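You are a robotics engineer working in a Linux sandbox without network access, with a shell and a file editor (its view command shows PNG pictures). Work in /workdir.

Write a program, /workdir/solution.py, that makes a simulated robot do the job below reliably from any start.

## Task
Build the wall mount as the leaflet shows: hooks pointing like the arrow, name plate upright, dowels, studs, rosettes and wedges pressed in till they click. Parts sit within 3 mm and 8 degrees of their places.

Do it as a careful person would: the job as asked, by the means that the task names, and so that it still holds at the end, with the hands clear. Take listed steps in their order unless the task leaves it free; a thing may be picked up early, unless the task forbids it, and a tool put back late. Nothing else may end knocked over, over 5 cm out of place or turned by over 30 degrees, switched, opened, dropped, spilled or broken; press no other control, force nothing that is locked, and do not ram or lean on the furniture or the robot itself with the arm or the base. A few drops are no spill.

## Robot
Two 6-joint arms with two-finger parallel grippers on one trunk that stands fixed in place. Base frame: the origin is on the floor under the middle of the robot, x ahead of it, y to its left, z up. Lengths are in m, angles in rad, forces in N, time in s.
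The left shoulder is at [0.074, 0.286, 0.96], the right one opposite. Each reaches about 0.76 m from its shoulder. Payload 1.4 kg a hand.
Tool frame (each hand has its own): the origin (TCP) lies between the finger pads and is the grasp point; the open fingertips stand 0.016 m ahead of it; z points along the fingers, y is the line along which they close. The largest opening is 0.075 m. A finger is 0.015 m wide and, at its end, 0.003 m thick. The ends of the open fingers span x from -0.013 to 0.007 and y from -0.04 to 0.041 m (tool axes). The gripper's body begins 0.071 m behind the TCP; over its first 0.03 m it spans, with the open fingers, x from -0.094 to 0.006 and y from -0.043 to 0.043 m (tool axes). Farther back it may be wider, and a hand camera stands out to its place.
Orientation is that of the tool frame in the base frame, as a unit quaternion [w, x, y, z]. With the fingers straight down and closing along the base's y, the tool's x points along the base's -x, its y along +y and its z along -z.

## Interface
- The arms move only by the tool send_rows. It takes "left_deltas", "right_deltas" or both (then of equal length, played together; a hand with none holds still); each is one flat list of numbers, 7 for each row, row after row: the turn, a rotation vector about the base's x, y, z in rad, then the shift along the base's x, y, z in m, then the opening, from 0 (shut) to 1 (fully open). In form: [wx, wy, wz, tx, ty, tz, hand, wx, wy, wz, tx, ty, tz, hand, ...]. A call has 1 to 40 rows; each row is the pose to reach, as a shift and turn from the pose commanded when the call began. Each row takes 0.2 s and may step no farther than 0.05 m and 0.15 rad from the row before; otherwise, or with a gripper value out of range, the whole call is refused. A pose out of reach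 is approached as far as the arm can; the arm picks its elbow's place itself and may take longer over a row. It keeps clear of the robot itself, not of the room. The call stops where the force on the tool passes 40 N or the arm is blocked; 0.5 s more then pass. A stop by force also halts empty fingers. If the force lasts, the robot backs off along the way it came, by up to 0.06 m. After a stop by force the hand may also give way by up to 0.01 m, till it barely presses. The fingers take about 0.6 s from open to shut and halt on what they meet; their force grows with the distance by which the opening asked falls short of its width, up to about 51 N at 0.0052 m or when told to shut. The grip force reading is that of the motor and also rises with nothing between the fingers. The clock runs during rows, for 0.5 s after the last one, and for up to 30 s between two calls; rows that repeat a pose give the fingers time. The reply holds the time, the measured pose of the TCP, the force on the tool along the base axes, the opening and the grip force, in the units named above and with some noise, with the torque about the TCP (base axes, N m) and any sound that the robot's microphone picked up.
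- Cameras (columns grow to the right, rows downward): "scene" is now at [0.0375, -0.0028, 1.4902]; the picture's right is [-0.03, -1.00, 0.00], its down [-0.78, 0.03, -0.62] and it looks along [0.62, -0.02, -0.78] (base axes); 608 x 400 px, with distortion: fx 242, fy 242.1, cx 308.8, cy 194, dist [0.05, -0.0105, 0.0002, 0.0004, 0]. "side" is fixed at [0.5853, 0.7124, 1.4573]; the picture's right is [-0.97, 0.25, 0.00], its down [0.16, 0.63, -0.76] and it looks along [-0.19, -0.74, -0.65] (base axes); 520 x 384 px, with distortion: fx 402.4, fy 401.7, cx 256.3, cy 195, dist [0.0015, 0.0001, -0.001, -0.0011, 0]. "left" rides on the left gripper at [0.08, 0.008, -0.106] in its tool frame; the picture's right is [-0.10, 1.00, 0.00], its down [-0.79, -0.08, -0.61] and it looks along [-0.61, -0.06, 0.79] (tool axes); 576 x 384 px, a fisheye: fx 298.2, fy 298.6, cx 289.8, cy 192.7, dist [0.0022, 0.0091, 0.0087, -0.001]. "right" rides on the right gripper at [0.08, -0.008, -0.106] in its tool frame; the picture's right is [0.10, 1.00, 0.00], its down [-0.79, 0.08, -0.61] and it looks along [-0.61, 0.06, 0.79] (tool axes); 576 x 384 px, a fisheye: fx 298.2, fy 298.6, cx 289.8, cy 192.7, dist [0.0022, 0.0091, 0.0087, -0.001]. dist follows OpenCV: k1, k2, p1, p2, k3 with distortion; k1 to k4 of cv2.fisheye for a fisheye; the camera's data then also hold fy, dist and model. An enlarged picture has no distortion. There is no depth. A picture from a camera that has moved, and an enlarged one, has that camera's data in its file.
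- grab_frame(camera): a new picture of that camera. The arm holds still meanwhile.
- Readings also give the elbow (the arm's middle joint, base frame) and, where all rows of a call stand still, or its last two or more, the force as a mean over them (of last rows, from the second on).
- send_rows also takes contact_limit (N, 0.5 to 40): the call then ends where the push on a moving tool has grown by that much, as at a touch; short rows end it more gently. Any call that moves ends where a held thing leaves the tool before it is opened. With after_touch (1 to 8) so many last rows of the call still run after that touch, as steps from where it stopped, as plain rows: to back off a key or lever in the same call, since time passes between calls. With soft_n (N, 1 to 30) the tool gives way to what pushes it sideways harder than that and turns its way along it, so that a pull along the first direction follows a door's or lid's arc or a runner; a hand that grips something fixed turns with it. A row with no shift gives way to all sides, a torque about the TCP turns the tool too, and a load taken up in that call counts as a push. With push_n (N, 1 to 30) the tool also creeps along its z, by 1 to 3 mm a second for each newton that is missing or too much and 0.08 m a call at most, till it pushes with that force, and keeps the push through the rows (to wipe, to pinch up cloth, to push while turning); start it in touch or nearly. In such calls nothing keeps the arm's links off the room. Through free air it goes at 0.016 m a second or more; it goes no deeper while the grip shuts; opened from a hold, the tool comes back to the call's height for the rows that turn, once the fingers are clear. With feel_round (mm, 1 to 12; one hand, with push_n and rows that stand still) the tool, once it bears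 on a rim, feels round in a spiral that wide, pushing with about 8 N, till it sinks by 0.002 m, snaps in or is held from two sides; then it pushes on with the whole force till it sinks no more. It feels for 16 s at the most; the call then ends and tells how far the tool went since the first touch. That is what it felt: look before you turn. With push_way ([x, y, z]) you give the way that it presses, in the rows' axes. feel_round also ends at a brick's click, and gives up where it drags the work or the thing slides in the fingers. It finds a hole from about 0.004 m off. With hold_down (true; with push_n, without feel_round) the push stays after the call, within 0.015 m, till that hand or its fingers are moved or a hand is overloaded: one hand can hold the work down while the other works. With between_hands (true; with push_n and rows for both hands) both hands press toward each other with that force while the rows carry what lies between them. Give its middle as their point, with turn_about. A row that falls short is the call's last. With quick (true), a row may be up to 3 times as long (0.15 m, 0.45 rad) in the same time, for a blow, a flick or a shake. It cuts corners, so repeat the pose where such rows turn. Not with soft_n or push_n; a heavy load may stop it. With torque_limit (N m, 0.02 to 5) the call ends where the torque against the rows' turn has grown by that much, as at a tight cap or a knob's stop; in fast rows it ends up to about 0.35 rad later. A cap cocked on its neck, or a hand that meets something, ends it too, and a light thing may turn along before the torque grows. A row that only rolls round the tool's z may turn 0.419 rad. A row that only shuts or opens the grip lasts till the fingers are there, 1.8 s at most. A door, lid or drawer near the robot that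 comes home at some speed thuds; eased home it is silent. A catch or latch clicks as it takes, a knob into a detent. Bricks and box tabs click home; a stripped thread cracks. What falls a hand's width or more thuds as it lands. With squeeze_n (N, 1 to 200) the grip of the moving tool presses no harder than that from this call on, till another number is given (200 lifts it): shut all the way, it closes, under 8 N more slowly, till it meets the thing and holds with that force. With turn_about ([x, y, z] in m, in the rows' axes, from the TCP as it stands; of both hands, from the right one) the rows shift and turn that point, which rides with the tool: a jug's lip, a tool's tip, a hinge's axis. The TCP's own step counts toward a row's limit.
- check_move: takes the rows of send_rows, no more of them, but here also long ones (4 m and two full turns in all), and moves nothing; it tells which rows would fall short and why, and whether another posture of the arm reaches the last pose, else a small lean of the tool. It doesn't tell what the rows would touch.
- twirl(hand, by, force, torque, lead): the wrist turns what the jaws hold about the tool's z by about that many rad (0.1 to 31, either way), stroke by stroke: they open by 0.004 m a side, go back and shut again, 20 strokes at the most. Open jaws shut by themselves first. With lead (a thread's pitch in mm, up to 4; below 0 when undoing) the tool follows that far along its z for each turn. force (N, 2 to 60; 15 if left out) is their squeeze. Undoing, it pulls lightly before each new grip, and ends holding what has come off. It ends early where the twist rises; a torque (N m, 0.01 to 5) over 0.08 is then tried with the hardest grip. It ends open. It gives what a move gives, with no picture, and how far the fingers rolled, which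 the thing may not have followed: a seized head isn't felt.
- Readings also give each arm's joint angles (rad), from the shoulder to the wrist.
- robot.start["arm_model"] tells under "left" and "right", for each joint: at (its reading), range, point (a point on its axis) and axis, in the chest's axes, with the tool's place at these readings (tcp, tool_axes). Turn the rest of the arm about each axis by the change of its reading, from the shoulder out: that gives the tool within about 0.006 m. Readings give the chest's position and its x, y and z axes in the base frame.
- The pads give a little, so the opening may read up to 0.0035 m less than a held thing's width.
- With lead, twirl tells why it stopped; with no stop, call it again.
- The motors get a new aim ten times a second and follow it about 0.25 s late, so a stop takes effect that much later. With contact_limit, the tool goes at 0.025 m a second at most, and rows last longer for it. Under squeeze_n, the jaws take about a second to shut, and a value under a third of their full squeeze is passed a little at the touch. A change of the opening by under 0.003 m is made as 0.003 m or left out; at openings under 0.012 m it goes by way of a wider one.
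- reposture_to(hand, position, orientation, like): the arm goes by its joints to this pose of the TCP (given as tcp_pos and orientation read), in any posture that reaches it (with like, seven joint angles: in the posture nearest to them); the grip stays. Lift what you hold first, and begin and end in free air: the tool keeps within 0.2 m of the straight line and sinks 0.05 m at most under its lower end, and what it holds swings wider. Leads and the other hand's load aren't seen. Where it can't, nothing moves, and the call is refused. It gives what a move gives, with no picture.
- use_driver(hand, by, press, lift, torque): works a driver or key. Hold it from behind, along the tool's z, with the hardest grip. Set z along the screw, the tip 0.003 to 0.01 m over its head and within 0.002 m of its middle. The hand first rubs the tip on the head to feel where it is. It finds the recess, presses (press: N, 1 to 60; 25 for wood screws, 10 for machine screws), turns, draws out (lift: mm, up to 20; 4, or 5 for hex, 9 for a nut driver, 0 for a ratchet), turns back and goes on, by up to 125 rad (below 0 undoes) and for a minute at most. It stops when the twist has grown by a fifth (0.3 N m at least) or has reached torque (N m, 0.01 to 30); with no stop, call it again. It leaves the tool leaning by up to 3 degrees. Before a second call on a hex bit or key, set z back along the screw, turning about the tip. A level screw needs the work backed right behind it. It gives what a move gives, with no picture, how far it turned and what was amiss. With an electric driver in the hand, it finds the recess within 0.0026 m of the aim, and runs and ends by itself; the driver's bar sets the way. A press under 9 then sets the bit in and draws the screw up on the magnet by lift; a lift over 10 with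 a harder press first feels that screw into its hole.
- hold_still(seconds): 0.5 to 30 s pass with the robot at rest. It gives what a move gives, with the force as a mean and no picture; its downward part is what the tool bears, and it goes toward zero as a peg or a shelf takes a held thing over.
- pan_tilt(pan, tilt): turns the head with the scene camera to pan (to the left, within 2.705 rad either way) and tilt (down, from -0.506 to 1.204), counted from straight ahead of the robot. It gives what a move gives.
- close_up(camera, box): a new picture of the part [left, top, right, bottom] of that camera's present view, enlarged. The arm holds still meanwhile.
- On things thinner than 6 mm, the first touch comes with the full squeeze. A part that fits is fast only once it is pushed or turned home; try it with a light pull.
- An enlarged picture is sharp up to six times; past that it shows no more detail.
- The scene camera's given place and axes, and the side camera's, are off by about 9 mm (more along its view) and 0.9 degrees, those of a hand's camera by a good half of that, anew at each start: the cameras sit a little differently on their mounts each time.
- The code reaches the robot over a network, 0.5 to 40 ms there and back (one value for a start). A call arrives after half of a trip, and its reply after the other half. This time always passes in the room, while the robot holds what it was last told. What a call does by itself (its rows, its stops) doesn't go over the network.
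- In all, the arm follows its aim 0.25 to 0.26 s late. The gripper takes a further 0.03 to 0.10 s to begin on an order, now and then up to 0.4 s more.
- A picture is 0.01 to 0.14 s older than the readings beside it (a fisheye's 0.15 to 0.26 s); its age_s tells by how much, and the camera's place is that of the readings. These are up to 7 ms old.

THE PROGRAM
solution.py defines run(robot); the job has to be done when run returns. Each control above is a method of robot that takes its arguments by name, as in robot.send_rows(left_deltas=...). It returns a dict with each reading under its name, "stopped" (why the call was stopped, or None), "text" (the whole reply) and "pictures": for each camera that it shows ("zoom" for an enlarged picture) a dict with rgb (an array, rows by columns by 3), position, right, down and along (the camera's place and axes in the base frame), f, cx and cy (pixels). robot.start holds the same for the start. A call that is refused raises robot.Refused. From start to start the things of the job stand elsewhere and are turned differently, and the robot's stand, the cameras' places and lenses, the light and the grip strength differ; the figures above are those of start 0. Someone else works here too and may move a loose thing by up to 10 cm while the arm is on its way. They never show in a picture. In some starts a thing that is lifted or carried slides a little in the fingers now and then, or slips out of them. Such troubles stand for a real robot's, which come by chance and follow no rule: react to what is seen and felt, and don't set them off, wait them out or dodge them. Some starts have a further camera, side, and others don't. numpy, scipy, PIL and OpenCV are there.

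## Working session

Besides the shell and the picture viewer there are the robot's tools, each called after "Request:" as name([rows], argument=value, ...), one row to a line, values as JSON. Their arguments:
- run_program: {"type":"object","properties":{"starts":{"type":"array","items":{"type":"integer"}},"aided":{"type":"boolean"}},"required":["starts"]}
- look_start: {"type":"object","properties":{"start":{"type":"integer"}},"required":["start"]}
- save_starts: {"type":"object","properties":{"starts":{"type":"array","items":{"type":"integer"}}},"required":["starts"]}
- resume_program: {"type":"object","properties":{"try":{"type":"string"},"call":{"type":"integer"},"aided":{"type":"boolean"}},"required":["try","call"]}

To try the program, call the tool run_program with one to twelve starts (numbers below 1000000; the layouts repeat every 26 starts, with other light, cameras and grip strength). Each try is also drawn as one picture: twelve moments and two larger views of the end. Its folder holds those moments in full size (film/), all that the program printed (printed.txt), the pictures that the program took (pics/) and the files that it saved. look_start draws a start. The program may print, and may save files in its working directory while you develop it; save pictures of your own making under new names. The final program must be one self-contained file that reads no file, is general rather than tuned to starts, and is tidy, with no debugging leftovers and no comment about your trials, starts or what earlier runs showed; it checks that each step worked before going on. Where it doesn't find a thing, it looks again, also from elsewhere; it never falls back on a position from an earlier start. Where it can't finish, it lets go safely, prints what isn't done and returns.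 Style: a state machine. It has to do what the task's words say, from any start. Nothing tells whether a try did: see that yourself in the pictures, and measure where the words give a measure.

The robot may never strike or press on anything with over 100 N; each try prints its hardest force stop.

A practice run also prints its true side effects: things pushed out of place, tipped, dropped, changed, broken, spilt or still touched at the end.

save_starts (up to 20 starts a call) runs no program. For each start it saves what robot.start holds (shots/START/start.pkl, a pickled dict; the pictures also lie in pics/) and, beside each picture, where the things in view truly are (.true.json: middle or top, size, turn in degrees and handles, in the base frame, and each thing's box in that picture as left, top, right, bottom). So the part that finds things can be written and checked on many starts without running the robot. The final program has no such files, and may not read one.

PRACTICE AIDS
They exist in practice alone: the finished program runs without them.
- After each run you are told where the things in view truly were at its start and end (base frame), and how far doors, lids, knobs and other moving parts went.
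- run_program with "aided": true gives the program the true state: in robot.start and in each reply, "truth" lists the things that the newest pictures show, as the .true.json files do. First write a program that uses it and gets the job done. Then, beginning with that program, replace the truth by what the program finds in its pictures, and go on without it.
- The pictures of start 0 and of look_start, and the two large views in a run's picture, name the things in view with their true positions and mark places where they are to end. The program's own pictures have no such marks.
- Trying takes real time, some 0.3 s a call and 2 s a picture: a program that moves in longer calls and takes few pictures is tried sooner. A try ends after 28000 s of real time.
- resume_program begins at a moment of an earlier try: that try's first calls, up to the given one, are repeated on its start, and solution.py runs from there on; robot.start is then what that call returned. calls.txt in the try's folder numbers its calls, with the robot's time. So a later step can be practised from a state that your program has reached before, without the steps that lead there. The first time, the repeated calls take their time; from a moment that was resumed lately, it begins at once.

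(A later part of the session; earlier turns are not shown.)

```bash
cd /workdir; cat src/00_head.py src/05_dev.py src/10_poses.py src/20_shapes.py
```

```text
"""Builds the wall mount of the leaflet with two arms."""
import enum
import functools
import itertools
from collections import Counter, namedtuple
from types import SimpleNamespace

import cv2
import numpy as np
from scipy.optimize import least_squares
from scipy.spatial import ConvexHull, cKDTree
from scipy.spatial.transform import Rotation

MM = 0.001
DEG = np.pi / 180
EX, EY, EZ = np.eye(3)
HANDS = ("left", "right")
import pickle, time, os  # dev
np.set_printoptions(precision=3, suppress=True, linewidth=220)  # dev
LOG = [None]  # dev
def log(*a):  # dev
    if LOG[0] is None: LOG[0] = open("log.txt", "w", buffering=1) if "runs" in os.getcwd() else __import__("sys").stdout  # dev
    print(*[round(float(v), 3) if isinstance(v, (float, np.floating)) else v for v in a], file=LOG[0])  # dev
def short(d): return "[%s | %s]" % (" ".join("%.1f" % v for v in d[:3] * 1000), " ".join("%.1f" % v for v in d[3:] / DEG))  # dev
CALLS = [0]  # dev
def trace(control, arguments, rig):  # dev
    CALLS[0] += 1; r = rig.reply  # dev
    if control in ("grab_frame", "close_up"): return log("  #%d" % CALLS[0], control, arguments["camera"])  # dev
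    extra = [l for l in r["text"].split("\n") if not l.startswith(("left", "right", "chest", "head", "clock", "truth"))]  # dev
    for a in rig.arms:  # dev
        rows = arguments.get(a.hand + "_deltas")  # dev
        if rows: log("  #%d t%.0f" % (CALLS[0], r["clock"]), a.hand, len(rows) // 7, {k: (np.round(v, 2).tolist()) for k, v in arguments.items() if "deltas" not in k} or "", "at", (a.pose_at(a.q)[:3, 3] * 1000).round(1), "F", r[a.hand + "_wrist_force"], "gap %.1f/%.0f" % (a.gap * 1000, r[a.hand + "_grip_force"]), *[e[:150] for e in extra[:2]])  # dev
STARTED = time.time()  # dev
def lean(T): return "%+.0f/%.0f" % (np.arccos(-T[2, 2]) / DEG * np.sign(-T[2, 0] + 1e-9), np.arctan2(-T[0, 1], T[1, 1]) / DEG)  # dev
def snap(tag, view, items, scale=None, others=()):  # dev
    if "runs" not in os.getcwd(): return  # dev
    os.makedirs("dbg", exist_ok=True)  # dev
    scale = scale or (2 if view.fisheye else 1)  # dev
    im = cv2.resize(view.rgb, None, fx=scale, fy=scale, interpolation=cv2.INTER_CUBIC)  # dev
    for s, T in items:  # dev
        for u in view.project(outline(view, s, T, others).points):  # dev
            cv2.circle(im, (int((u[0] + .5) * scale * 16 - 8), int((u[1] + .5) * scale * 16 - 8)), 16, (0, 255, 0), -1, cv2.LINE_AA, 4)  # dev
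    cv2.imwrite("dbg/%04d_%s.jpg" % (CALLS[0], tag), im[:, :, ::-1], [cv2.IMWRITE_JPEG_QUALITY, 85])  # dev
    if tag != "stock":  # dev
        names = {id(k.shape): k.name for k in KINDS} | {id(TRAY): "tray", id(LEAFLET): "leaflet"}  # dev
        named = lambda L: [(names.get(id(s)) or round(float(np.abs(s.corners[:, 1]).min() * 2000)), T) for s, T in L]  # dev
        with open("fits.pkl", "ab") as f: pickle.dump(dict(call=CALLS[0], tag=tag, shot=view.shot, pose=view.pose, items=named(items), others=named(others)), f)  # dev
class Keeper(pickle.Pickler):  # dev
    def persistent_id(self, o):  # dev
        if isinstance(o, Kind): return ("kind", KINDS.index(o))  # dev
        if isinstance(o, Place): return ("place", PLACES.index(o))  # dev
        if isinstance(o, Arm): return ("arm", HANDS.index(o.hand))  # dev
        if isinstance(o, Part): return ("part", id(o), KINDS.index(o.kind), o.pose, o.place and PLACES.index(o.place), o.home)  # dev
def checkpoint(job, state):  # dev
    if "runs" not in os.getcwd() or job.bench is None: return  # dev
    b = job.bench; tr = job.transfer and tuple(job.transfer._replace(source=tuple(job.transfer.source), target=tuple(job.transfer.target)))  # dev
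    d = dict(state=state.name, call=CALLS[0], parts=b.parts, failures=b.failures, leaflet=b.leaflet[0][1], head=job.rig.head.pose, shot=job.rig.head.picture, clicked=job.rig.clicked,  # dev
             arms=[{k: v for k, v in a.__dict__.items() if k != "linkage"} for a in job.rig.arms], arm=job.arm, part=job.part, transfer=tr, target=job.target and tuple(job.target), held=job.held, counts=dict(job.counts))  # dev
    with open("states.pkl", "ab") as f: Keeper(f).dump(d)  # dev
def load_state(job, folder, call, state=None):  # dev
    made = {}  # dev
    class Loader(pickle.Unpickler):  # dev
        def persistent_load(self, p):  # dev
            if p[0] == "part":  # dev
                part = made.setdefault(p[1], Part(KINDS[p[2]], p[3])); part.pose, part.place, part.home = p[3], None if p[4] is None else PLACES[p[4]], p[5]  # dev
                return part  # dev
            return {"kind": KINDS, "place": PLACES, "arm": job.rig.arms}[p[0]][p[1]]  # dev
    with open(folder + "/states.pkl", "rb") as f:  # dev
        while True:  # dev
            made.clear(); d = Loader(f).load()  # dev
            if d["call"] == call and state in (None, d["state"]): break  # dev
    for a, k in zip(job.rig.arms, d["arms"]): a.__dict__.update(k)  # dev
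    job.rig.head = View({**d["shot"], "rgb": np.zeros((400, 608, 3), np.uint8)}); job.rig.head.pose = d["head"]; job.rig.clicked = d["clicked"]  # dev
    job.bench = Bench(job.rig.arms[0].base, d["leaflet"]); job.bench.parts, job.bench.failures = d["parts"], d["failures"]  # dev
    t = d["transfer"]; job.transfer = t and Transfer(*t[:4], Station(*t[4]), Station(*t[5]), *t[6:])  # dev
    job.arm, job.part, job.target, job.held, job.counts = d["arm"], d["part"], d["target"] and Station(*d["target"]), d["held"], Counter(d["counts"])  # dev
    CALLS[0] = call  # dev
    return State[d["state"]]  # dev
def resumed(job, state):  # dev
    if not os.path.exists("/workdir/resume.txt"): return state  # dev
    folder, call, *name = open("/workdir/resume.txt").read().split(); os.remove("/workdir/resume.txt")  # dev
    return load_state(job, "/workdir/runs/" + folder, int(call), *name)  # dev
# ---------------------------------------------------------------- poses

def unit(v):
    v = np.asarray(v, float)
    return v / np.maximum(np.linalg.norm(v, axis=-1, keepdims=True), 1e-12)


def rotation(vector):
    vector = np.asarray(vector, float)
    return cv2.Rodrigues(vector)[0] if vector.ndim == 1 else Rotation.from_rotvec(vector).as_matrix()


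def pose(position=(0, 0, 0), R=np.eye(3)):
    T = np.zeros(np.broadcast_shapes(np.shape(position)[:-1], R.shape[:-2]) + (4, 4))
    T[..., :3, :3], T[..., :3, 3], T[..., 3, 3] = R, position, 1
    return T


def flat_pose(x, y, z, yaw=0.0):
    return pose((x, y, z), rotation(EZ * yaw))


def tool_pose(position, yaw=0.0, tilt=0.0):
    """Fingers down with the camera on the robot's side, then leaning forward by tilt and turned by yaw."""
    return pose(position, rotation(EZ * yaw) @ rotation(-EY * tilt) @ np.diag([-1.0, 1, -1]))


def inverse(T):
    back = T[..., :3, :3].swapaxes(-1, -2)
    return pose(-(back @ T[..., :3, 3:])[..., 0], back)


def apply(T, points):
    return np.asarray(points) @ T[..., :3, :3].swapaxes(-1, -2) + (T[:3, 3] if T.ndim == 2 else T[..., None, :3, 3])


def shifted(T, by):
    return pose(T[..., :3, 3] + by, T[..., :3, :3])


def nudged(T, step, pivot=None):
    """T after a shift step[:3] and a turn step[3:] about the pivot (its own origin if left out)."""
    R = rotation(step[3:])
    pivot = T[:3, 3] if pivot is None else pivot
    return pose(pivot + R @ (T[:3, 3] - pivot) + step[:3], R @ T[:3, :3])


def difference(A, B):
    """The shift and turn that lead from pose B to pose A."""
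    turn = Rotation.from_matrix(A[..., :3, :3] @ B[..., :3, :3].swapaxes(-1, -2)).as_rotvec()
    return np.concatenate([A[..., :3, 3] - B[..., :3, 3], turn], -1)


def apart(A, B):
    """The distance and the angle between two poses."""
    step = difference(A, B)
    return np.linalg.norm(step[..., :3], axis=-1), np.linalg.norm(step[..., 3:], axis=-1)


def between(A, B, share):
    return nudged(A, difference(B, A) * share)


def yaw_of(T):
    return np.arctan2(T[1, 0], T[0, 0])


def wrapped(angle):
    return (angle + np.pi) % (2 * np.pi) - np.pi
# ---------------------------------------------------------------- shapes

class Solid:
    """A convex piece, for lines of sight and for collisions."""

    def __init__(self, corners):
        hull = ConvexHull(corners)
        self.corners = np.asarray(corners)[hull.vertices]
        self.planes = np.unique(hull.equations.round(6), axis=0)
        self.centre = (self.corners.min(0) + self.corners.max(0)) / 2
        self.radius = np.linalg.norm(self.corners - self.centre, axis=1).max()

    def skin(self, spacing):
        """Points that cover the surface."""
        seams, faces = [], []
        for a, b, c in self.corners[ConvexHull(self.corners).simplices]:
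            count = int(np.linalg.norm([a - b, b - c, c - a], axis=1).max() / spacing * 2) + 1
            u, v = np.triu_indices(count + 1)
            points = a + np.outer(u / count, b - a) + np.outer(1 - v / count, c - a)
            seams.append(points[(u == 0) | (v == count) | (u == v)])
            faces.append(points)
        points = np.vstack([self.corners, *seams, *faces])
        return points[np.unique((points / spacing).round(), axis=0, return_index=True)[1]]

    def hides(self, eye, points, grow):
        """Which of the points lie behind this piece, seen from the eye."""
        rays = points - eye
        share = np.clip(rays @ (self.centre - eye) / (rays * rays).sum(1), 0, 1)
        near = np.linalg.norm(eye + share[:, None] * rays - self.centre, axis=1) < self.radius + 2 * max(grow, 0)
        hidden = np.zeros(len(points), bool)
        if near.any():
            outside = self.planes[:, :3] @ eye + self.planes[:, 3] - grow
            rate = rays[near] @ self.planes[:, :3].T
            cut = -outside / np.where(np.abs(rate) < 1e-12, 1e-12, rate)
            enter = np.where(rate < 0, cut, 0).max(1, initial=0)
            leave = np.where(rate >= 0, cut, 1).min(1, initial=1)
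            hidden[near] = enter < leave
        return hidden


class Shape:
    """A rigid thing: convex pieces, the mouths of its holes, points on its edges, and rings of its turned surfaces.

    An edge sample holds its place, its direction, the normals of the two faces that meet there,
    whether it shows only as a contour, and whether the first face is known to be the brighter.
    """

    def __init__(self, spacing):
        self.spacing = spacing
        self.solids = []
        self.mouths = []
        self.edges = np.zeros((0, 14))
        self.rings = np.zeros((0, 4))

    def corners(self):
        return np.vstack([solid.corners for solid in self.solids])

    def middle(self):
        return (self.corners.min(0) + self.corners.max(0)) / 2

    def size(self):
        return np.linalg.norm(np.ptp(self.corners, axis=0))

    def skin(self):
        points = np.vstack([solid.skin(self.spacing + MM) for solid in self.solids])
        for mouth in self.mouths:
            points = points[~((points > mouth.min(0)) & (points < mouth.max(0)))[:, :2].all(1)]
        return np.vstack([points, self.edges[:, :3]]) if self.mouths else points

    def add_edge(self, a, b, first, second, smooth=False, bright=0):
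        count = max(1, round(np.linalg.norm(b - a) / self.spacing + 0.01))
        points = a + (np.arange(count)[:, None] + 0.5) / count * (b - a)
        rest = np.r_[unit(b - a), first, second, smooth, bright]
        self.edges = np.vstack([self.edges, np.c_[points, np.tile(rest, (count, 1))]])

    def add_circle(self, centre, radius, first, second, bright=0, T=np.eye(4)):
        """A circular edge; the faces' normals are given as (radial, axial)."""
        count = max(12, round(2 * np.pi * radius / self.spacing))
        angle = np.arange(count) * 2 * np.pi / count
        radial = np.c_[np.cos(angle), np.sin(angle), np.zeros(count)]
        ways = [np.cross(EZ, radial), radial * first[0] + EZ * first[1], radial * second[0] + EZ * second[1]]
        self.edges = np.vstack([self.edges, np.column_stack(
            [apply(T, centre + radial * radius), *[w @ T[:3, :3].T for w in ways],
             np.zeros(count), np.full(count, bright)])])

    def add_hole(self, x, y, z, diameter):
        self.add_circle(np.array([x, y, z]), diameter / 2, (0, 1), (-1, 0), bright=1)
        self.mouths.append(drum(x, y, diameter / 2, [z]))

    def add_slot(self, corners, z):
        self.add_rim(corners, z, bright=0)
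        self.mouths.append(np.c_[corners, np.full(len(corners), z)])

    def add_rim(self, corners, z, bright=1):
        """The border of a recess or a mark in a top face; corners run anticlockwise."""
        corners = np.c_[corners, np.full(len(corners), z)]
        for a, b in zip(corners, np.roll(corners, -1, 0)):
            self.add_edge(a, b, EZ, np.cross(EZ, unit(b - a)), bright=bright)

    def add_prism(self, corners, low, high, T=np.eye(4), pieces=None, top_only=False, bright=0):
        """An anticlockwise polygon raised from low to high; pieces lists its convex parts' corners."""
        corners = np.asarray(corners, float)
        top, foot = (apply(T, np.c_[corners, np.full(len(corners), z)]) for z in (high, low))
        up = T[:3, 2]
        sides = np.cross(unit(np.roll(top, -1, 0) - top), up)
        for i, side in enumerate(sides):
            j = (i + 1) % len(corners)
            self.add_edge(top[i], top[j], up, side, bright=bright)
            if not top_only:
                self.add_edge(foot[i], foot[j], -up, side)
                self.add_edge(foot[j], top[j], side, sides[j], smooth=side @ sides[j] > 0.8)
        for piece in [range(len(corners))] if pieces is None else pieces:
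            self.solids.append(Solid(np.vstack([top[list(piece)], foot[list(piece)]])))

    def add_frame(self, outer, inner, height):
        """Four walls between two rectangles."""
        self.add_prism(outer, 0, height, pieces=[], top_only=True, bright=1)
        self.add_rim(inner, height)
        for i in range(4):
            wall = (outer[i - 1], outer[i], inner[i], inner[i - 1])
            self.solids.append(Solid([(x, y, z) for x, y in wall for z in (0, height)]))

    def add_turned(self, profile):
        """A convex turned piece about z; the profile is (radius, z) from the foot up."""
        profile = np.asarray(profile, float)
        steps = np.diff(profile, axis=0)
        normals = np.vstack([(0, -1), unit(np.c_[steps[:, 1], -steps[:, 0]]), (0, 1)])
        for (radius, z), below, above in zip(profile, normals, normals[1:]):
            if below @ above < 0.9:
                self.add_circle(EZ * z, radius, above, below)
        for start, step, normal in zip(profile, steps, normals[1:]):
            count = max(1, round(np.linalg.norm(step) / self.spacing))
            places = start + (np.arange(count)[:, None] + 0.5) / count * step
            self.rings = np.vstack([self.rings, np.c_[places, np.tile(normal, (count, 1))]])
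        self.solids.append(Solid(np.vstack([drum(0, 0, radius, [z]) for radius, z in profile])))

    def hides(self, eye, points, grow):
        hidden = np.zeros(len(points), bool)
        for solid in self.solids:
            hidden |= solid.hides(eye, points, grow)
        return hidden

    def seen_from(self, eye):
        """The edges and contours that face the eye: places, outward directions, contour flags, brightness hints."""
        points, along, first, second = (self.edges[:, k:k + 3] for k in (0, 3, 6, 9))
        rays = unit(eye - points)
        a, b = (first * rays).sum(1), (second * rays).sum(1)
        contour = a * b < 0
        shown = contour | ((self.edges[:, 12] == 0) & (a > 0) & (b > 0))
        out = unit(np.cross(along, rays))
        away = np.where((contour & (self.edges[:, 13] == 0))[:, None], first + second, second - first * 1e-3)
        away = np.where(self.edges[:, 13:] != 0, second - (second * rays).sum(1, keepdims=True) * rays, away)
        out *= np.where((out * away).sum(1) < 0, -1, 1)[:, None]
        found = [np.c_[points, out, contour, self.edges[:, 13]][shown]]
        radius, z, radial, axial = self.rings.T
        cosine = (radial * radius + axial * (z - eye[2])) / (radial * np.hypot(eye[0], eye[1]) + 1e-12)
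        has = np.abs(cosine) < 1
        for side in (-1, 1):
            angle = np.arctan2(eye[1], eye[0]) + side * np.arccos(cosine[has])
            way = np.c_[np.cos(angle), np.sin(angle), np.zeros(len(angle))]
            found.append(np.c_[way * radius[has, None] + EZ * z[has, None],
                               way * radial[has, None] + EZ * axial[has, None],
                               np.ones(len(angle)), np.zeros(len(angle))])
        found = np.vstack(found)
        return found[~self.hides(eye, found[:, :3], -0.15 * MM)]


def rectangle(x, y, length, width):
    return np.array([(-1, -1), (1, -1), (1, 1), (-1, 1)]) * (length / 2, width / 2) + (x, y)


def box_corners(x, y, z):
    return np.array(list(itertools.product(x, y, z)), float)


def drum(x, y, radius, heights):
    angles = np.arange(16) * np.pi / 8
    return np.array([(x + radius * np.cos(a), y + radius * np.sin(a), z) for a in angles for z in heights])
```

```bash
cd /workdir; cat src/30_views.py src/40_tray.py src/42_parts.py
```

```text
# ---------------------------------------------------------------- pictures

Outline = namedtuple("Outline", "points out contour bright")
LINEAR = (np.arange(256, dtype=np.float32) / 255) ** 2.2


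class View:
    """A picture with its lens; self.pose is the camera's pose in whichever frame the caller works in."""

    def __init__(self, picture):
        self.rgb = picture["rgb"]
        self.size = np.array(self.rgb.shape[1::-1])
        self.focal = np.array([picture["f"], picture.get("fy", picture["f"])])
        self.middle = np.array([picture["cx"], picture["cy"]]) - 0.5
        self.fisheye = picture.get("model") == "fisheye"
        self.bend = np.asarray(picture.get("dist", np.zeros(5)), float)
        axes = np.column_stack([picture[k] for k in ("right", "down", "along")])
        self.told = pose(picture["position"], Rotation.from_matrix(axes).as_matrix())
        self.pose = self.told.copy()
        self.blurs = {}
        self.shot, self.picture = CALLS[0], {k: v for k, v in picture.items() if k != "rgb"}  # dev

    @property
    def eye(self):
        return self.pose[:3, 3]

    def project(self, points, camera=None):
        camera = self.pose if camera is None else camera
        v = (np.asarray(points) - camera[:3, 3]) @ camera[:3, :3]
        k = self.bend
        if self.fisheye:
            off = np.maximum(np.hypot(v[..., 0], v[..., 1]), 1e-12)
            angle = np.minimum(np.arctan2(off, v[..., 2]), 1.5)
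            s = angle * angle
            flat = v[..., :2] * (angle * (1 + s * (k[0] + s * (k[1] + s * (k[2] + s * k[3])))) / off)[..., None]
        else:
            flat = v[..., :2] / np.maximum(v[..., 2:], 1e-4)
            if k.any():
                s = np.minimum((flat * flat).sum(-1, keepdims=True), 3)
                flat = flat * (1 + s * (k[0] + s * k[1]))
        return flat * self.focal + self.middle

    def scale_at(self, point):
        """Pixels to the metre at a point's distance."""
        ray = point - self.eye
        return self.focal[0] / (np.linalg.norm(ray) if self.fisheye else ray @ self.pose[:3, 2])

    def holds(self, pixels, border=3):
        return ((pixels > border) & (pixels < self.size - 1 - border)).all(-1)

    def light(self):
        """The picture in linear light, brightened if it is dark."""
        light = LINEAR[self.rgb]
        return light / np.float32(np.clip(np.percentile(light[::5, ::5], 97) / 0.7, 0.25, 1))

    def blurred(self, sigma):
        if sigma not in self.blurs:
            self.blurs[sigma] = cv2.GaussianBlur(self.light, (0, 0), sigma)
        return self.blurs[sigma]


def sample(image, pixels):
    """The image at the given pixel places, interpolated."""
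    flat = np.asarray(pixels, np.float32).reshape(-1, 2)
    padded = np.vstack([flat, np.zeros((-len(flat) % 256 + 256, 2), np.float32)]).reshape(-1, 256, 2)
    values = cv2.remap(image, padded, None, cv2.INTER_LINEAR, borderMode=cv2.BORDER_REPLICATE)
    return values.reshape((-1,) + image.shape[2:])[:len(flat)].reshape(np.shape(pixels)[:-1] + image.shape[2:])


def painted(view, shape, T, canvas=None, value=1):
    """A picture that holds the value wherever the shape covers the view."""
    canvas = np.zeros(view.rgb.shape[:2], np.uint8) if canvas is None else canvas
    for solid in shape.solids:
        pixels = np.clip(view.project(apply(T, solid.corners)), -5000, 5000)
        cv2.fillConvexPoly(canvas, cv2.convexHull((pixels * 8).round().astype(np.int32)), value, shift=3)
    return canvas


def mosaic(views, xs, ys, grain=0.6 * MM):
    """Joins views that share one eye into a view straight down, over these ranges of the plane z = 0."""
    eye = views[0].eye
    x, y = np.meshgrid(np.arange(xs[1], xs[0], -grain), np.arange(ys[1], ys[0], -grain), indexing="ij")
    spots = np.stack([x, y, np.zeros_like(x)], -1)[::8, ::8]
    rgb, depth = np.zeros((len(spots) * 8 - 8, spots.shape[1] * 8 - 8, 3), np.uint8), 0
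    grid = np.stack(np.meshgrid(np.arange(rgb.shape[1]), np.arange(rgb.shape[0])), -1).astype(np.float32) / 8
    for view in views:
        pixels = cv2.remap(view.project(spots).astype(np.float32), grid, None, cv2.INTER_LINEAR)
        inside = np.minimum(pixels, view.size - 1 - pixels).min(-1) * view.focal[0] ** 3
        piece = cv2.remap(view.rgb, pixels, None, cv2.INTER_CUBIC)
        shared = (np.minimum(inside, depth) > 0)[::6, ::6]
        shared &= piece[::6, ::6, 1] > 10
        gain = np.median(rgb[::6, ::6][shared] / (piece[::6, ::6][shared] + 0.5), axis=0) if shared.any() else 1
        rgb[inside > depth] = np.minimum(piece[inside > depth] * gain, 255)
        depth = np.maximum(depth, inside)
    return View({"rgb": rgb, "f": eye[2] / grain, "cx": (ys[1] - eye[1]) / grain + 0.5,
                 "cy": (xs[1] - eye[0]) / grain + 0.5, "position": eye, "right": -EY, "down": -EX, "along": -EZ})


def outline(view, shape, T, others=(), grow=0.5 * MM):
    """The edges of a shape at pose T that the view shows past the other (shape, pose) pairs."""
    seen = shape.seen_from(apply(inverse(T), view.eye))
    points, out = apply(T, seen[:, :3]), seen[:, 3:6] @ T[:3, :3].T
    keep = view.holds(view.project(points))
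    for other, place in others:
        back = inverse(place)
        keep[keep] = ~other.hides(apply(back, view.eye), apply(back, points[keep]), grow)
    return Outline(points[keep], out[keep], seen[keep, 6] > 0, seen[keep, 7])


class EdgeMatch:
    """For each point of an outline, the steps in the picture that lie across it within some pixels."""

    def __init__(self, view, line, reach):
        self.view, self.line, self.reach = view, line, reach
        self.pixels = view.project(line.points)
        rays = unit(line.points - view.eye)
        along = unit(view.project(line.points + np.cross(rays, line.out) * 1e-4) - self.pixels)
        across = np.c_[-along[:, 1], along[:, 0]]
        outward = view.project(line.points + line.out * 1e-4) - self.pixels
        self.across = across * np.where((across * outward).sum(1) < 0, -1, 1)[:, None]
        stride = max(1, round(reach / 8))
        count = int(np.ceil(reach / stride)) + 2
        offsets = np.arange(-count, count + 1) * stride
        places = (self.pixels[:, None, None] + self.across[:, None, None] * offsets[:, None, None]
                  + along[:, None, None] * np.array([-1.0, 0, 1])[:, None] * stride)
        colours = sample(view.blurred(0.6 * stride), places).mean(2)
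        slope = colours[:, 2:] - colours[:, :-2]
        size = np.linalg.norm(slope, axis=2)
        before, here, after = size[:, :-2], size[:, 1:-1], size[:, 2:]
        peak = (here > before) & (here >= after)
        peak &= line.bright[:, None] * slope[:, 1:-1, :2].sum(2) <= 0
        self.places = offsets[2:-2] + stride * np.where(
            peak, 0.5 * (before - after) / np.minimum(before - 2 * here + after, -1e-6), 0)
        contrast = here / (np.linalg.norm(colours[:, 2:-2], axis=2) + 0.02)
        self.strength = np.where(peak, contrast ** 2 / (contrast ** 2 + 0.15 ** 2), 0)

    def offsets(self, pixels):
        return ((pixels - self.pixels) * self.across).sum(1)

    def nearest(self, offsets, spread):
        """The best step for each point that now lies at these offsets, and how much it counts."""
        weight = self.strength / (1 + ((self.places - offsets[:, None]) / (spread * self.reach)) ** 2) ** 2
        rows, best = np.arange(len(weight)), weight.argmax(1)
        return self.places[rows, best], weight[rows, best]


def fit_edges(matches, locate, prior, spreads, start=None):
    """Finds the parameters for which locate(match, parameters) puts the outlines on their steps.

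    prior holds the parameters' standard deviations; spreads are the tolerances of the rounds, as shares of
    the reach. Returns the parameters, their information and each point's support.
    """
    x = np.zeros(len(prior)) if start is None else start.copy()
    base = [m.offsets(locate(m, x)) for m in matches]
    slopes = np.vstack([np.column_stack([(m.offsets(locate(m, x + step)) - b) / step.sum()
                                         for step in np.diag(prior * 0.01)]) for m, b in zip(matches, base)])
    reaches = np.concatenate([np.full(len(m.pixels), m.reach) for m in matches])
    for spread in spreads:
        offsets = [m.offsets(locate(m, x)) for m in matches]
        aims, weights = map(np.concatenate, zip(*[m.nearest(o, spread) for m, o in zip(matches, offsets)]))
        trust = weights / (spread * reaches) ** 2
        information = slopes.T @ (slopes * trust[:, None])
        pull = slopes.T @ (trust * (aims - np.concatenate(offsets)))
        x = x + np.linalg.solve(information + np.diag(prior ** -2.0), pull - x / prior ** 2)
    return x, information, weights


def locate_camera(views, shape, others=(), reaches=(8, 3), shift=0.02, turn=0.1):
    """Corrects the common pose of some views by a shape that stands at the origin."""
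    start = views[0].pose
    prior = np.repeat([shift, turn], 3)
    x = np.zeros(6)
    for reach in reaches:
        lines = [outline(view, shape, np.eye(4), others, 1.5 * MM) for view in views]
        if min(len(line.points) for line in lines) < 8:
            return np.zeros((6, 6)), np.zeros(1)
        matches = [EdgeMatch(view, line, reach) for view, line in zip(views, lines)]
        x, information, weights = fit_edges(
            matches, lambda m, step: m.view.project(m.line.points, nudged(start, step)), prior,
            np.geomspace(0.8, max(0.9 / reach, 0.25), 6), x)
        for view in views:
            view.pose = nudged(start, x)
    return information, weights


def fit_pose(views, shape, T, freedom, others=(), reaches=(4 * MM, 1.5 * MM)):
    """Moves a shape onto its edges in the views. The rows of freedom are the shifts and turns that it is likely to need.

    Returns the pose and the edges' support.
    """
    x, weights = np.zeros(len(freedom)), np.zeros(1)
    pivot = apply(T, shape.middle)
    for reach in reaches:
        now = nudged(T, x @ freedom, pivot)
        pixels = [max(2.0, reach * view.scale_at(pivot)) for view in views]
        lines = [outline(view, shape, now, others) for view in views]
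        matches = [EdgeMatch(view, line, p) for view, line, p in zip(views, lines, pixels) if len(line.points) >= 8]
        if not matches:
            return T, np.zeros(1)
        back = inverse(now)
        x, _, weights = fit_edges(
            matches, lambda m, step: m.view.project(apply(nudged(T, step @ freedom, pivot) @ back, m.line.points)),
            np.ones(len(x)), np.geomspace(0.8, 0.35, 5), x)
    return nudged(T, x @ freedom, pivot), weights


def search(score, spread, rounds=8, count=150):
    """The parameters with the best score, by drawing samples and narrowing in on the best of them."""
    random = np.random.default_rng(0)
    mean, covariance = np.zeros(len(spread)), np.diag(spread ** 2)
    for _ in range(rounds):
        tries = random.multivariate_normal(mean, covariance, count, method="cholesky")
        scores = np.array([score(x) - 0.01 * ((x / spread) ** 2).sum() for x in tries])
        best = tries[np.argsort(-scores)[:count // 8]]
        mean, covariance = best.mean(0), 0.7 * np.cov(best.T) + 0.15 * covariance
    return mean, score(mean)
# ---------------------------------------------------------------- the tray
# The work frame lies on the mat under the middle of the board, with x along the arrow.

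TABLE = -11 * MM
BOARD = 19 * MM
MAT = (-0.2, 0.12, 0.42)
TABLE_TOP = (-0.24, 0.3, 0.61)
ARROW = np.array([(52, -22.7), (84.6, 0), (52, 22.7)]) * MM
DOWEL_HOLES = [(x, y) for x in (0.079, -0.079) for y in (0.075, -0.075)]
STUD_HOLES = [(0, 0.031), (0, -0.031)]
ROSETTE_HOLES = [(0, 0.135), (0, -0.135)]
HOOK_FRAMES = [(x, y) for x in (0.015, -0.115) for y in (0.315, 0.38)]
DOWEL_RACK = [(-0.145 + 0.07 * k, -0.312) for k in range(4)]
WEDGE_RACK = [(-0.145 + 0.07 * k, -0.378) for k in range(4)]
STUD_HOLDERS = [(-0.158, 0.09), (-0.158, -0.09)]
ROSETTE_HOLDERS = [(-0.158, 0.155), (-0.158, -0.155)]


def make_tray():
    tray = Shape(4 * MM)

    def block(x, y, length, width, height, T=np.eye(4)):
        tray.add_prism(rectangle(x, y, length * MM, width * MM), 0, height * MM, T, top_only=True, bright=1)

    tray.add_prism(rectangle((MAT[0] + MAT[1]) / 2, 0, MAT[1] - MAT[0], 2 * MAT[2]), TABLE, 0, top_only=True)
    corners = np.array([(-95, -150), (0, -190), (95, -150), (95, 150), (0, 190), (-95, 150)]) * MM
    tray.add_prism(corners, 0, BOARD, top_only=True, bright=1)
    tray.add_rim(ARROW, BOARD)
    for a, b in zip(corners, np.roll(corners, -1, 0)):
        edge = flat_pose(*(a + b) / 2, 0, np.arctan2(*(b - a)[::-1]))
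        block(0, -5.7 * MM, 79.2 if a[0] == b[0] else 35, 9.2, 7.6, edge)
    for places, diameter in ((DOWEL_HOLES + ROSETTE_HOLES, 12.65), (STUD_HOLES, 6.6)):
        for x, y in places:
            tray.add_hole(x, y, BOARD, diameter * MM)
    for places, side, height, diameter in ((ROSETTE_HOLDERS, 35.6, 13, 14.1), (STUD_HOLDERS, 23.6, 20, 8)):
        for x, y in places:
            block(x, y, side, side, height)
            tray.add_hole(x, y, height * MM, diameter * MM)
    for x, y in HOOK_FRAMES:
        tray.add_frame(rectangle(x, y, 41.6 * MM, 36.6 * MM), rectangle(x, y, 26.4 * MM, 21.5 * MM), 12 * MM)
    block(-0.04, DOWEL_RACK[0][1], 239.7, 29.7, 14)
    block(-0.04, WEDGE_RACK[0][1], 234.6, 35.3, 14)
    for x, y in DOWEL_RACK:
        tray.add_hole(x, y, 14 * MM, 13.85 * MM)
    tray.mouths += [box_corners(x + np.array([-4.4, 4.4]) * MM, y + np.array([-9.8, 9.8]) * MM, [14 * MM])
                    for x, y in WEDGE_RACK]
    return tray


TRAY = make_tray()
LEAFLET = Shape(10 * MM)
LEAFLET.add_prism([(-0.008, 0), (0.2, 0), (0.142, 0.28)], -0.22, 0.22, pose(R=rotation(EX * np.pi / 2)))


def tray_likeness(view, others=()):
    """A function that tells for a camera pose how well wood and mat lie where the picture has them."""
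    spots = np.stack(np.meshgrid(np.arange(MAT[0] + 0.005, MAT[1], 0.008),
                                 np.arange(0.005 - MAT[2], MAT[2], 0.008), [0.5 * MM]), -1).reshape(-1, 3)
    spots = spots[view.holds(view.project(spots), 15)]
    for shape, T in others:
        spots = spots[~shape.hides(apply(inverse(T), view.eye), apply(inverse(T), spots), 6 * MM)]
    wood = TRAY.hides(view.eye, spots, 0)
    weights = np.where(wood, 1 / max(wood.sum(), 1), -1 / max((~wood).sum(), 1))
    red, _, blue = np.moveaxis(view.blurred(1.5) ** (1 / 2.2), 2, 0)
    warmth = cv2.GaussianBlur(np.tanh(((red - blue) / (red + blue + 0.08) + 0.12) * 8), (0, 0), 2)
    return lambda camera: sample(warmth, view.project(spots, camera)) @ weights


def find_leaflet(view):
    """The pose of the leaflet's stand behind the mat, by its white border against the table."""
    along, up = np.linspace(-0.19, 0.19, 20), np.linspace(0.02, 0.12, 6)
    border = np.vstack([np.c_[along * 0, along], np.c_[up, up * 0 + 0.205], np.c_[up, up * 0 - 0.205]])
    outward = np.repeat([(-1, 0), (0, 1), (0, -1)], (20, 6, 6), axis=0) * 7 * MM
    inside, outside = ((border + side * outward) @ [(0.47, 0, 0.88), (0, 1, 0)] for side in (-1, 1))
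    light = np.log(view.blurred(0.7).sum(2) + 0.01)
    x, y, yaw = box_corners(np.arange(0.11, 0.32, 0.005), np.arange(-0.25, 0.25, 0.007), np.arange(-24, 25, 2) * DEG).T
    poses = pose(np.c_[x, y, x * 0 + TABLE], rotation(np.outer(yaw, EZ)))
    steps = sample(light, view.project(apply(poses, inside))) - sample(light, view.project(apply(poses, outside)))
    return poses[np.tanh(steps * 4).mean(1).argmax()]
# ---------------------------------------------------------------- the parts
# A part's origin is the middle of its foot; its axes are the work frame's once it is fitted.

def turned_shape(*profiles):
    shape = Shape(1.5 * MM)
    for profile in profiles:
        shape.add_turned(np.array(profile) * MM)
    return shape


def hook_shape():
    shape = Shape(3 * MM)
    profile = [(-12, 0), (12, 0), (12, 49.3), (17.5, 55), (23.8, 55.4), (26.7, 57.3), (28, 60.5), (27.6, 64.3),
               (25.7, 67.8), (21.9, 69.8), (-4.7, 70), (-9.1, 68.4), (-11.4, 65.9), (-12, 62.4)]
    shape.add_prism(np.array(profile) * MM, -9.5 * MM, 9.5 * MM, pose(R=rotation(EX * np.pi / 2)),
                    pieces=[(0, 1, 2, 13), (2, 3, 9, 10, 11, 12, 13), range(3, 10)])
    return shape


def wedge_shape():
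    shape = Shape(2 * MM)
    foot, waist, top = (np.c_[rectangle(0, 0, thick, wide), np.full(4, z)] * MM
                        for thick, wide, z in ((4.2, 15.2, 0), (7, 18, 9.5), (7, 18, 36)))
    for low, high in ((foot, waist), (waist, top)):
        sides = unit(np.cross(np.roll(low, -1, 0) - low, high - low))
        for i in range(4):
            shape.add_edge(low[i], high[i], sides[i - 1], sides[i])
            if low is foot:
                shape.add_edge(low[i - 1], low[i], -EZ, sides[i - 1])
            else:
                shape.add_edge(high[i - 1], high[i], EZ, sides[i - 1])
    shape.solids.append(Solid(np.vstack([foot, waist, top])))
    return shape


def batten_shape():
    shape = Shape(3 * MM)
    shape.add_prism(rectangle(0, 0, 0.186, 0.04), 0, 14 * MM)
    for side in (-1, 1):
        shape.add_hole(side * 0.079, 0, 14 * MM, 13.4 * MM)
        shape.add_slot(rectangle(side * 0.041, 0, 32.8 * MM, 20.3 * MM), 14 * MM)
    return shape


def plate_shape():
    shape = Shape(2 * MM)
    shape.add_prism(rectangle(0, 0, 0.032, 0.086), 0, 9 * MM)
    shape.add_rim(rectangle(0, 0, 24.8 * MM, 45 * MM), 9 * MM, bright=-1)
    for x, y in STUD_HOLES:
        shape.add_hole(x, y, 9 * MM, 7.4 * MM)
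    return shape


def resting(shape, roll, pitch):
    """The pose of a shape that is rolled and pitched by so many degrees and rests at the origin."""
    R = rotation(EX * roll * DEG) @ rotation(EY * pitch * DEG)
    return pose(-np.r_[(R @ shape.middle)[:2], (shape.corners @ R[2]).min()], R)


# A way to rest: the pose, and the turn about the vertical after which it looks the same (0 if round).
Rest = namedtuple("Rest", "pose period")


class Kind:
    """A kind of part. Its rests are given as roll, pitch and period in degrees; seats are its poses in the holders."""

    def __init__(self, name, count, colour, shape, rests, seats=()):
        self.name, self.count, self.colour, self.shape, self.seats = name, count, colour, shape, seats
        self.rests = [Rest(resting(shape, roll, pitch), period * DEG) for roll, pitch, period in rests]


DOWEL = Kind("dowel", 4, "pale", turned_shape([(4.7, 0), (6, 1.5), (6, 32.5), (4.7, 34)]),
             [(0, 0, 0), (0, 90, 180)], [flat_pose(x, y, 0) for x, y in DOWEL_RACK])
BATTEN = Kind("batten", 2, "walnut", batten_shape(), [(0, 0, 180), (90, 0, 180), (25, 0, 360)])
PLATE = Kind("plate", 1, "slate", plate_shape(), [(0, 0, 180), (0, 90, 360), (0, 25, 360)])
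STUD = Kind("stud", 2, "brass", turned_shape([(2, 0), (3, 1.4), (3, 18)], [(7, 18), (7, 26.8), (4, 30)]),
            [(0, 0, 0), (0, 180, 0), (0, 90, 360)], [flat_pose(x, y, 2 * MM) for x, y in STUD_HOLDERS])
ROSETTE = Kind("rosette", 2, "walnut", turned_shape([(4.7, 0), (6, 1.5), (6, 11)], [(14, 11), (14, 20), (10, 24)]),
               [(0, 0, 0), (0, 180, 0), (0, 90, 360), (0, 50, 360)],
               [flat_pose(x, y, 2 * MM) for x, y in ROSETTE_HOLDERS])
HOOK = Kind("hook", 4, "pale", hook_shape(),
            [(0, 0, 360), (90, 0, 360), (-90, 0, 360), (0, -90, 360), (0, 180, 360), (0, 75, 360)])
WEDGE = Kind("wedge", 4, "red", wedge_shape(), [(0, 0, 180), (0, 90, 360), (90, 0, 360), (0, 180, 180)],
             [flat_pose(x, y, 0) for x, y in WEDGE_RACK])
KINDS = (DOWEL, BATTEN, PLATE, STUD, ROSETTE, HOOK, WEDGE)


class Part:
    """One of the parts, where it was last seen; the place in the wall mount that it has, and whether it is home."""

    def __init__(self, kind, T, merit=0.0):
        self.kind, self.pose, self.merit = kind, T, merit
        self.place, self.home = None, False

    @property
    def middle(self):
        return apply(self.pose, self.kind.shape.middle)


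def shapes_of(parts):
    return [(part.kind.shape, part.pose) for part in parts]
```

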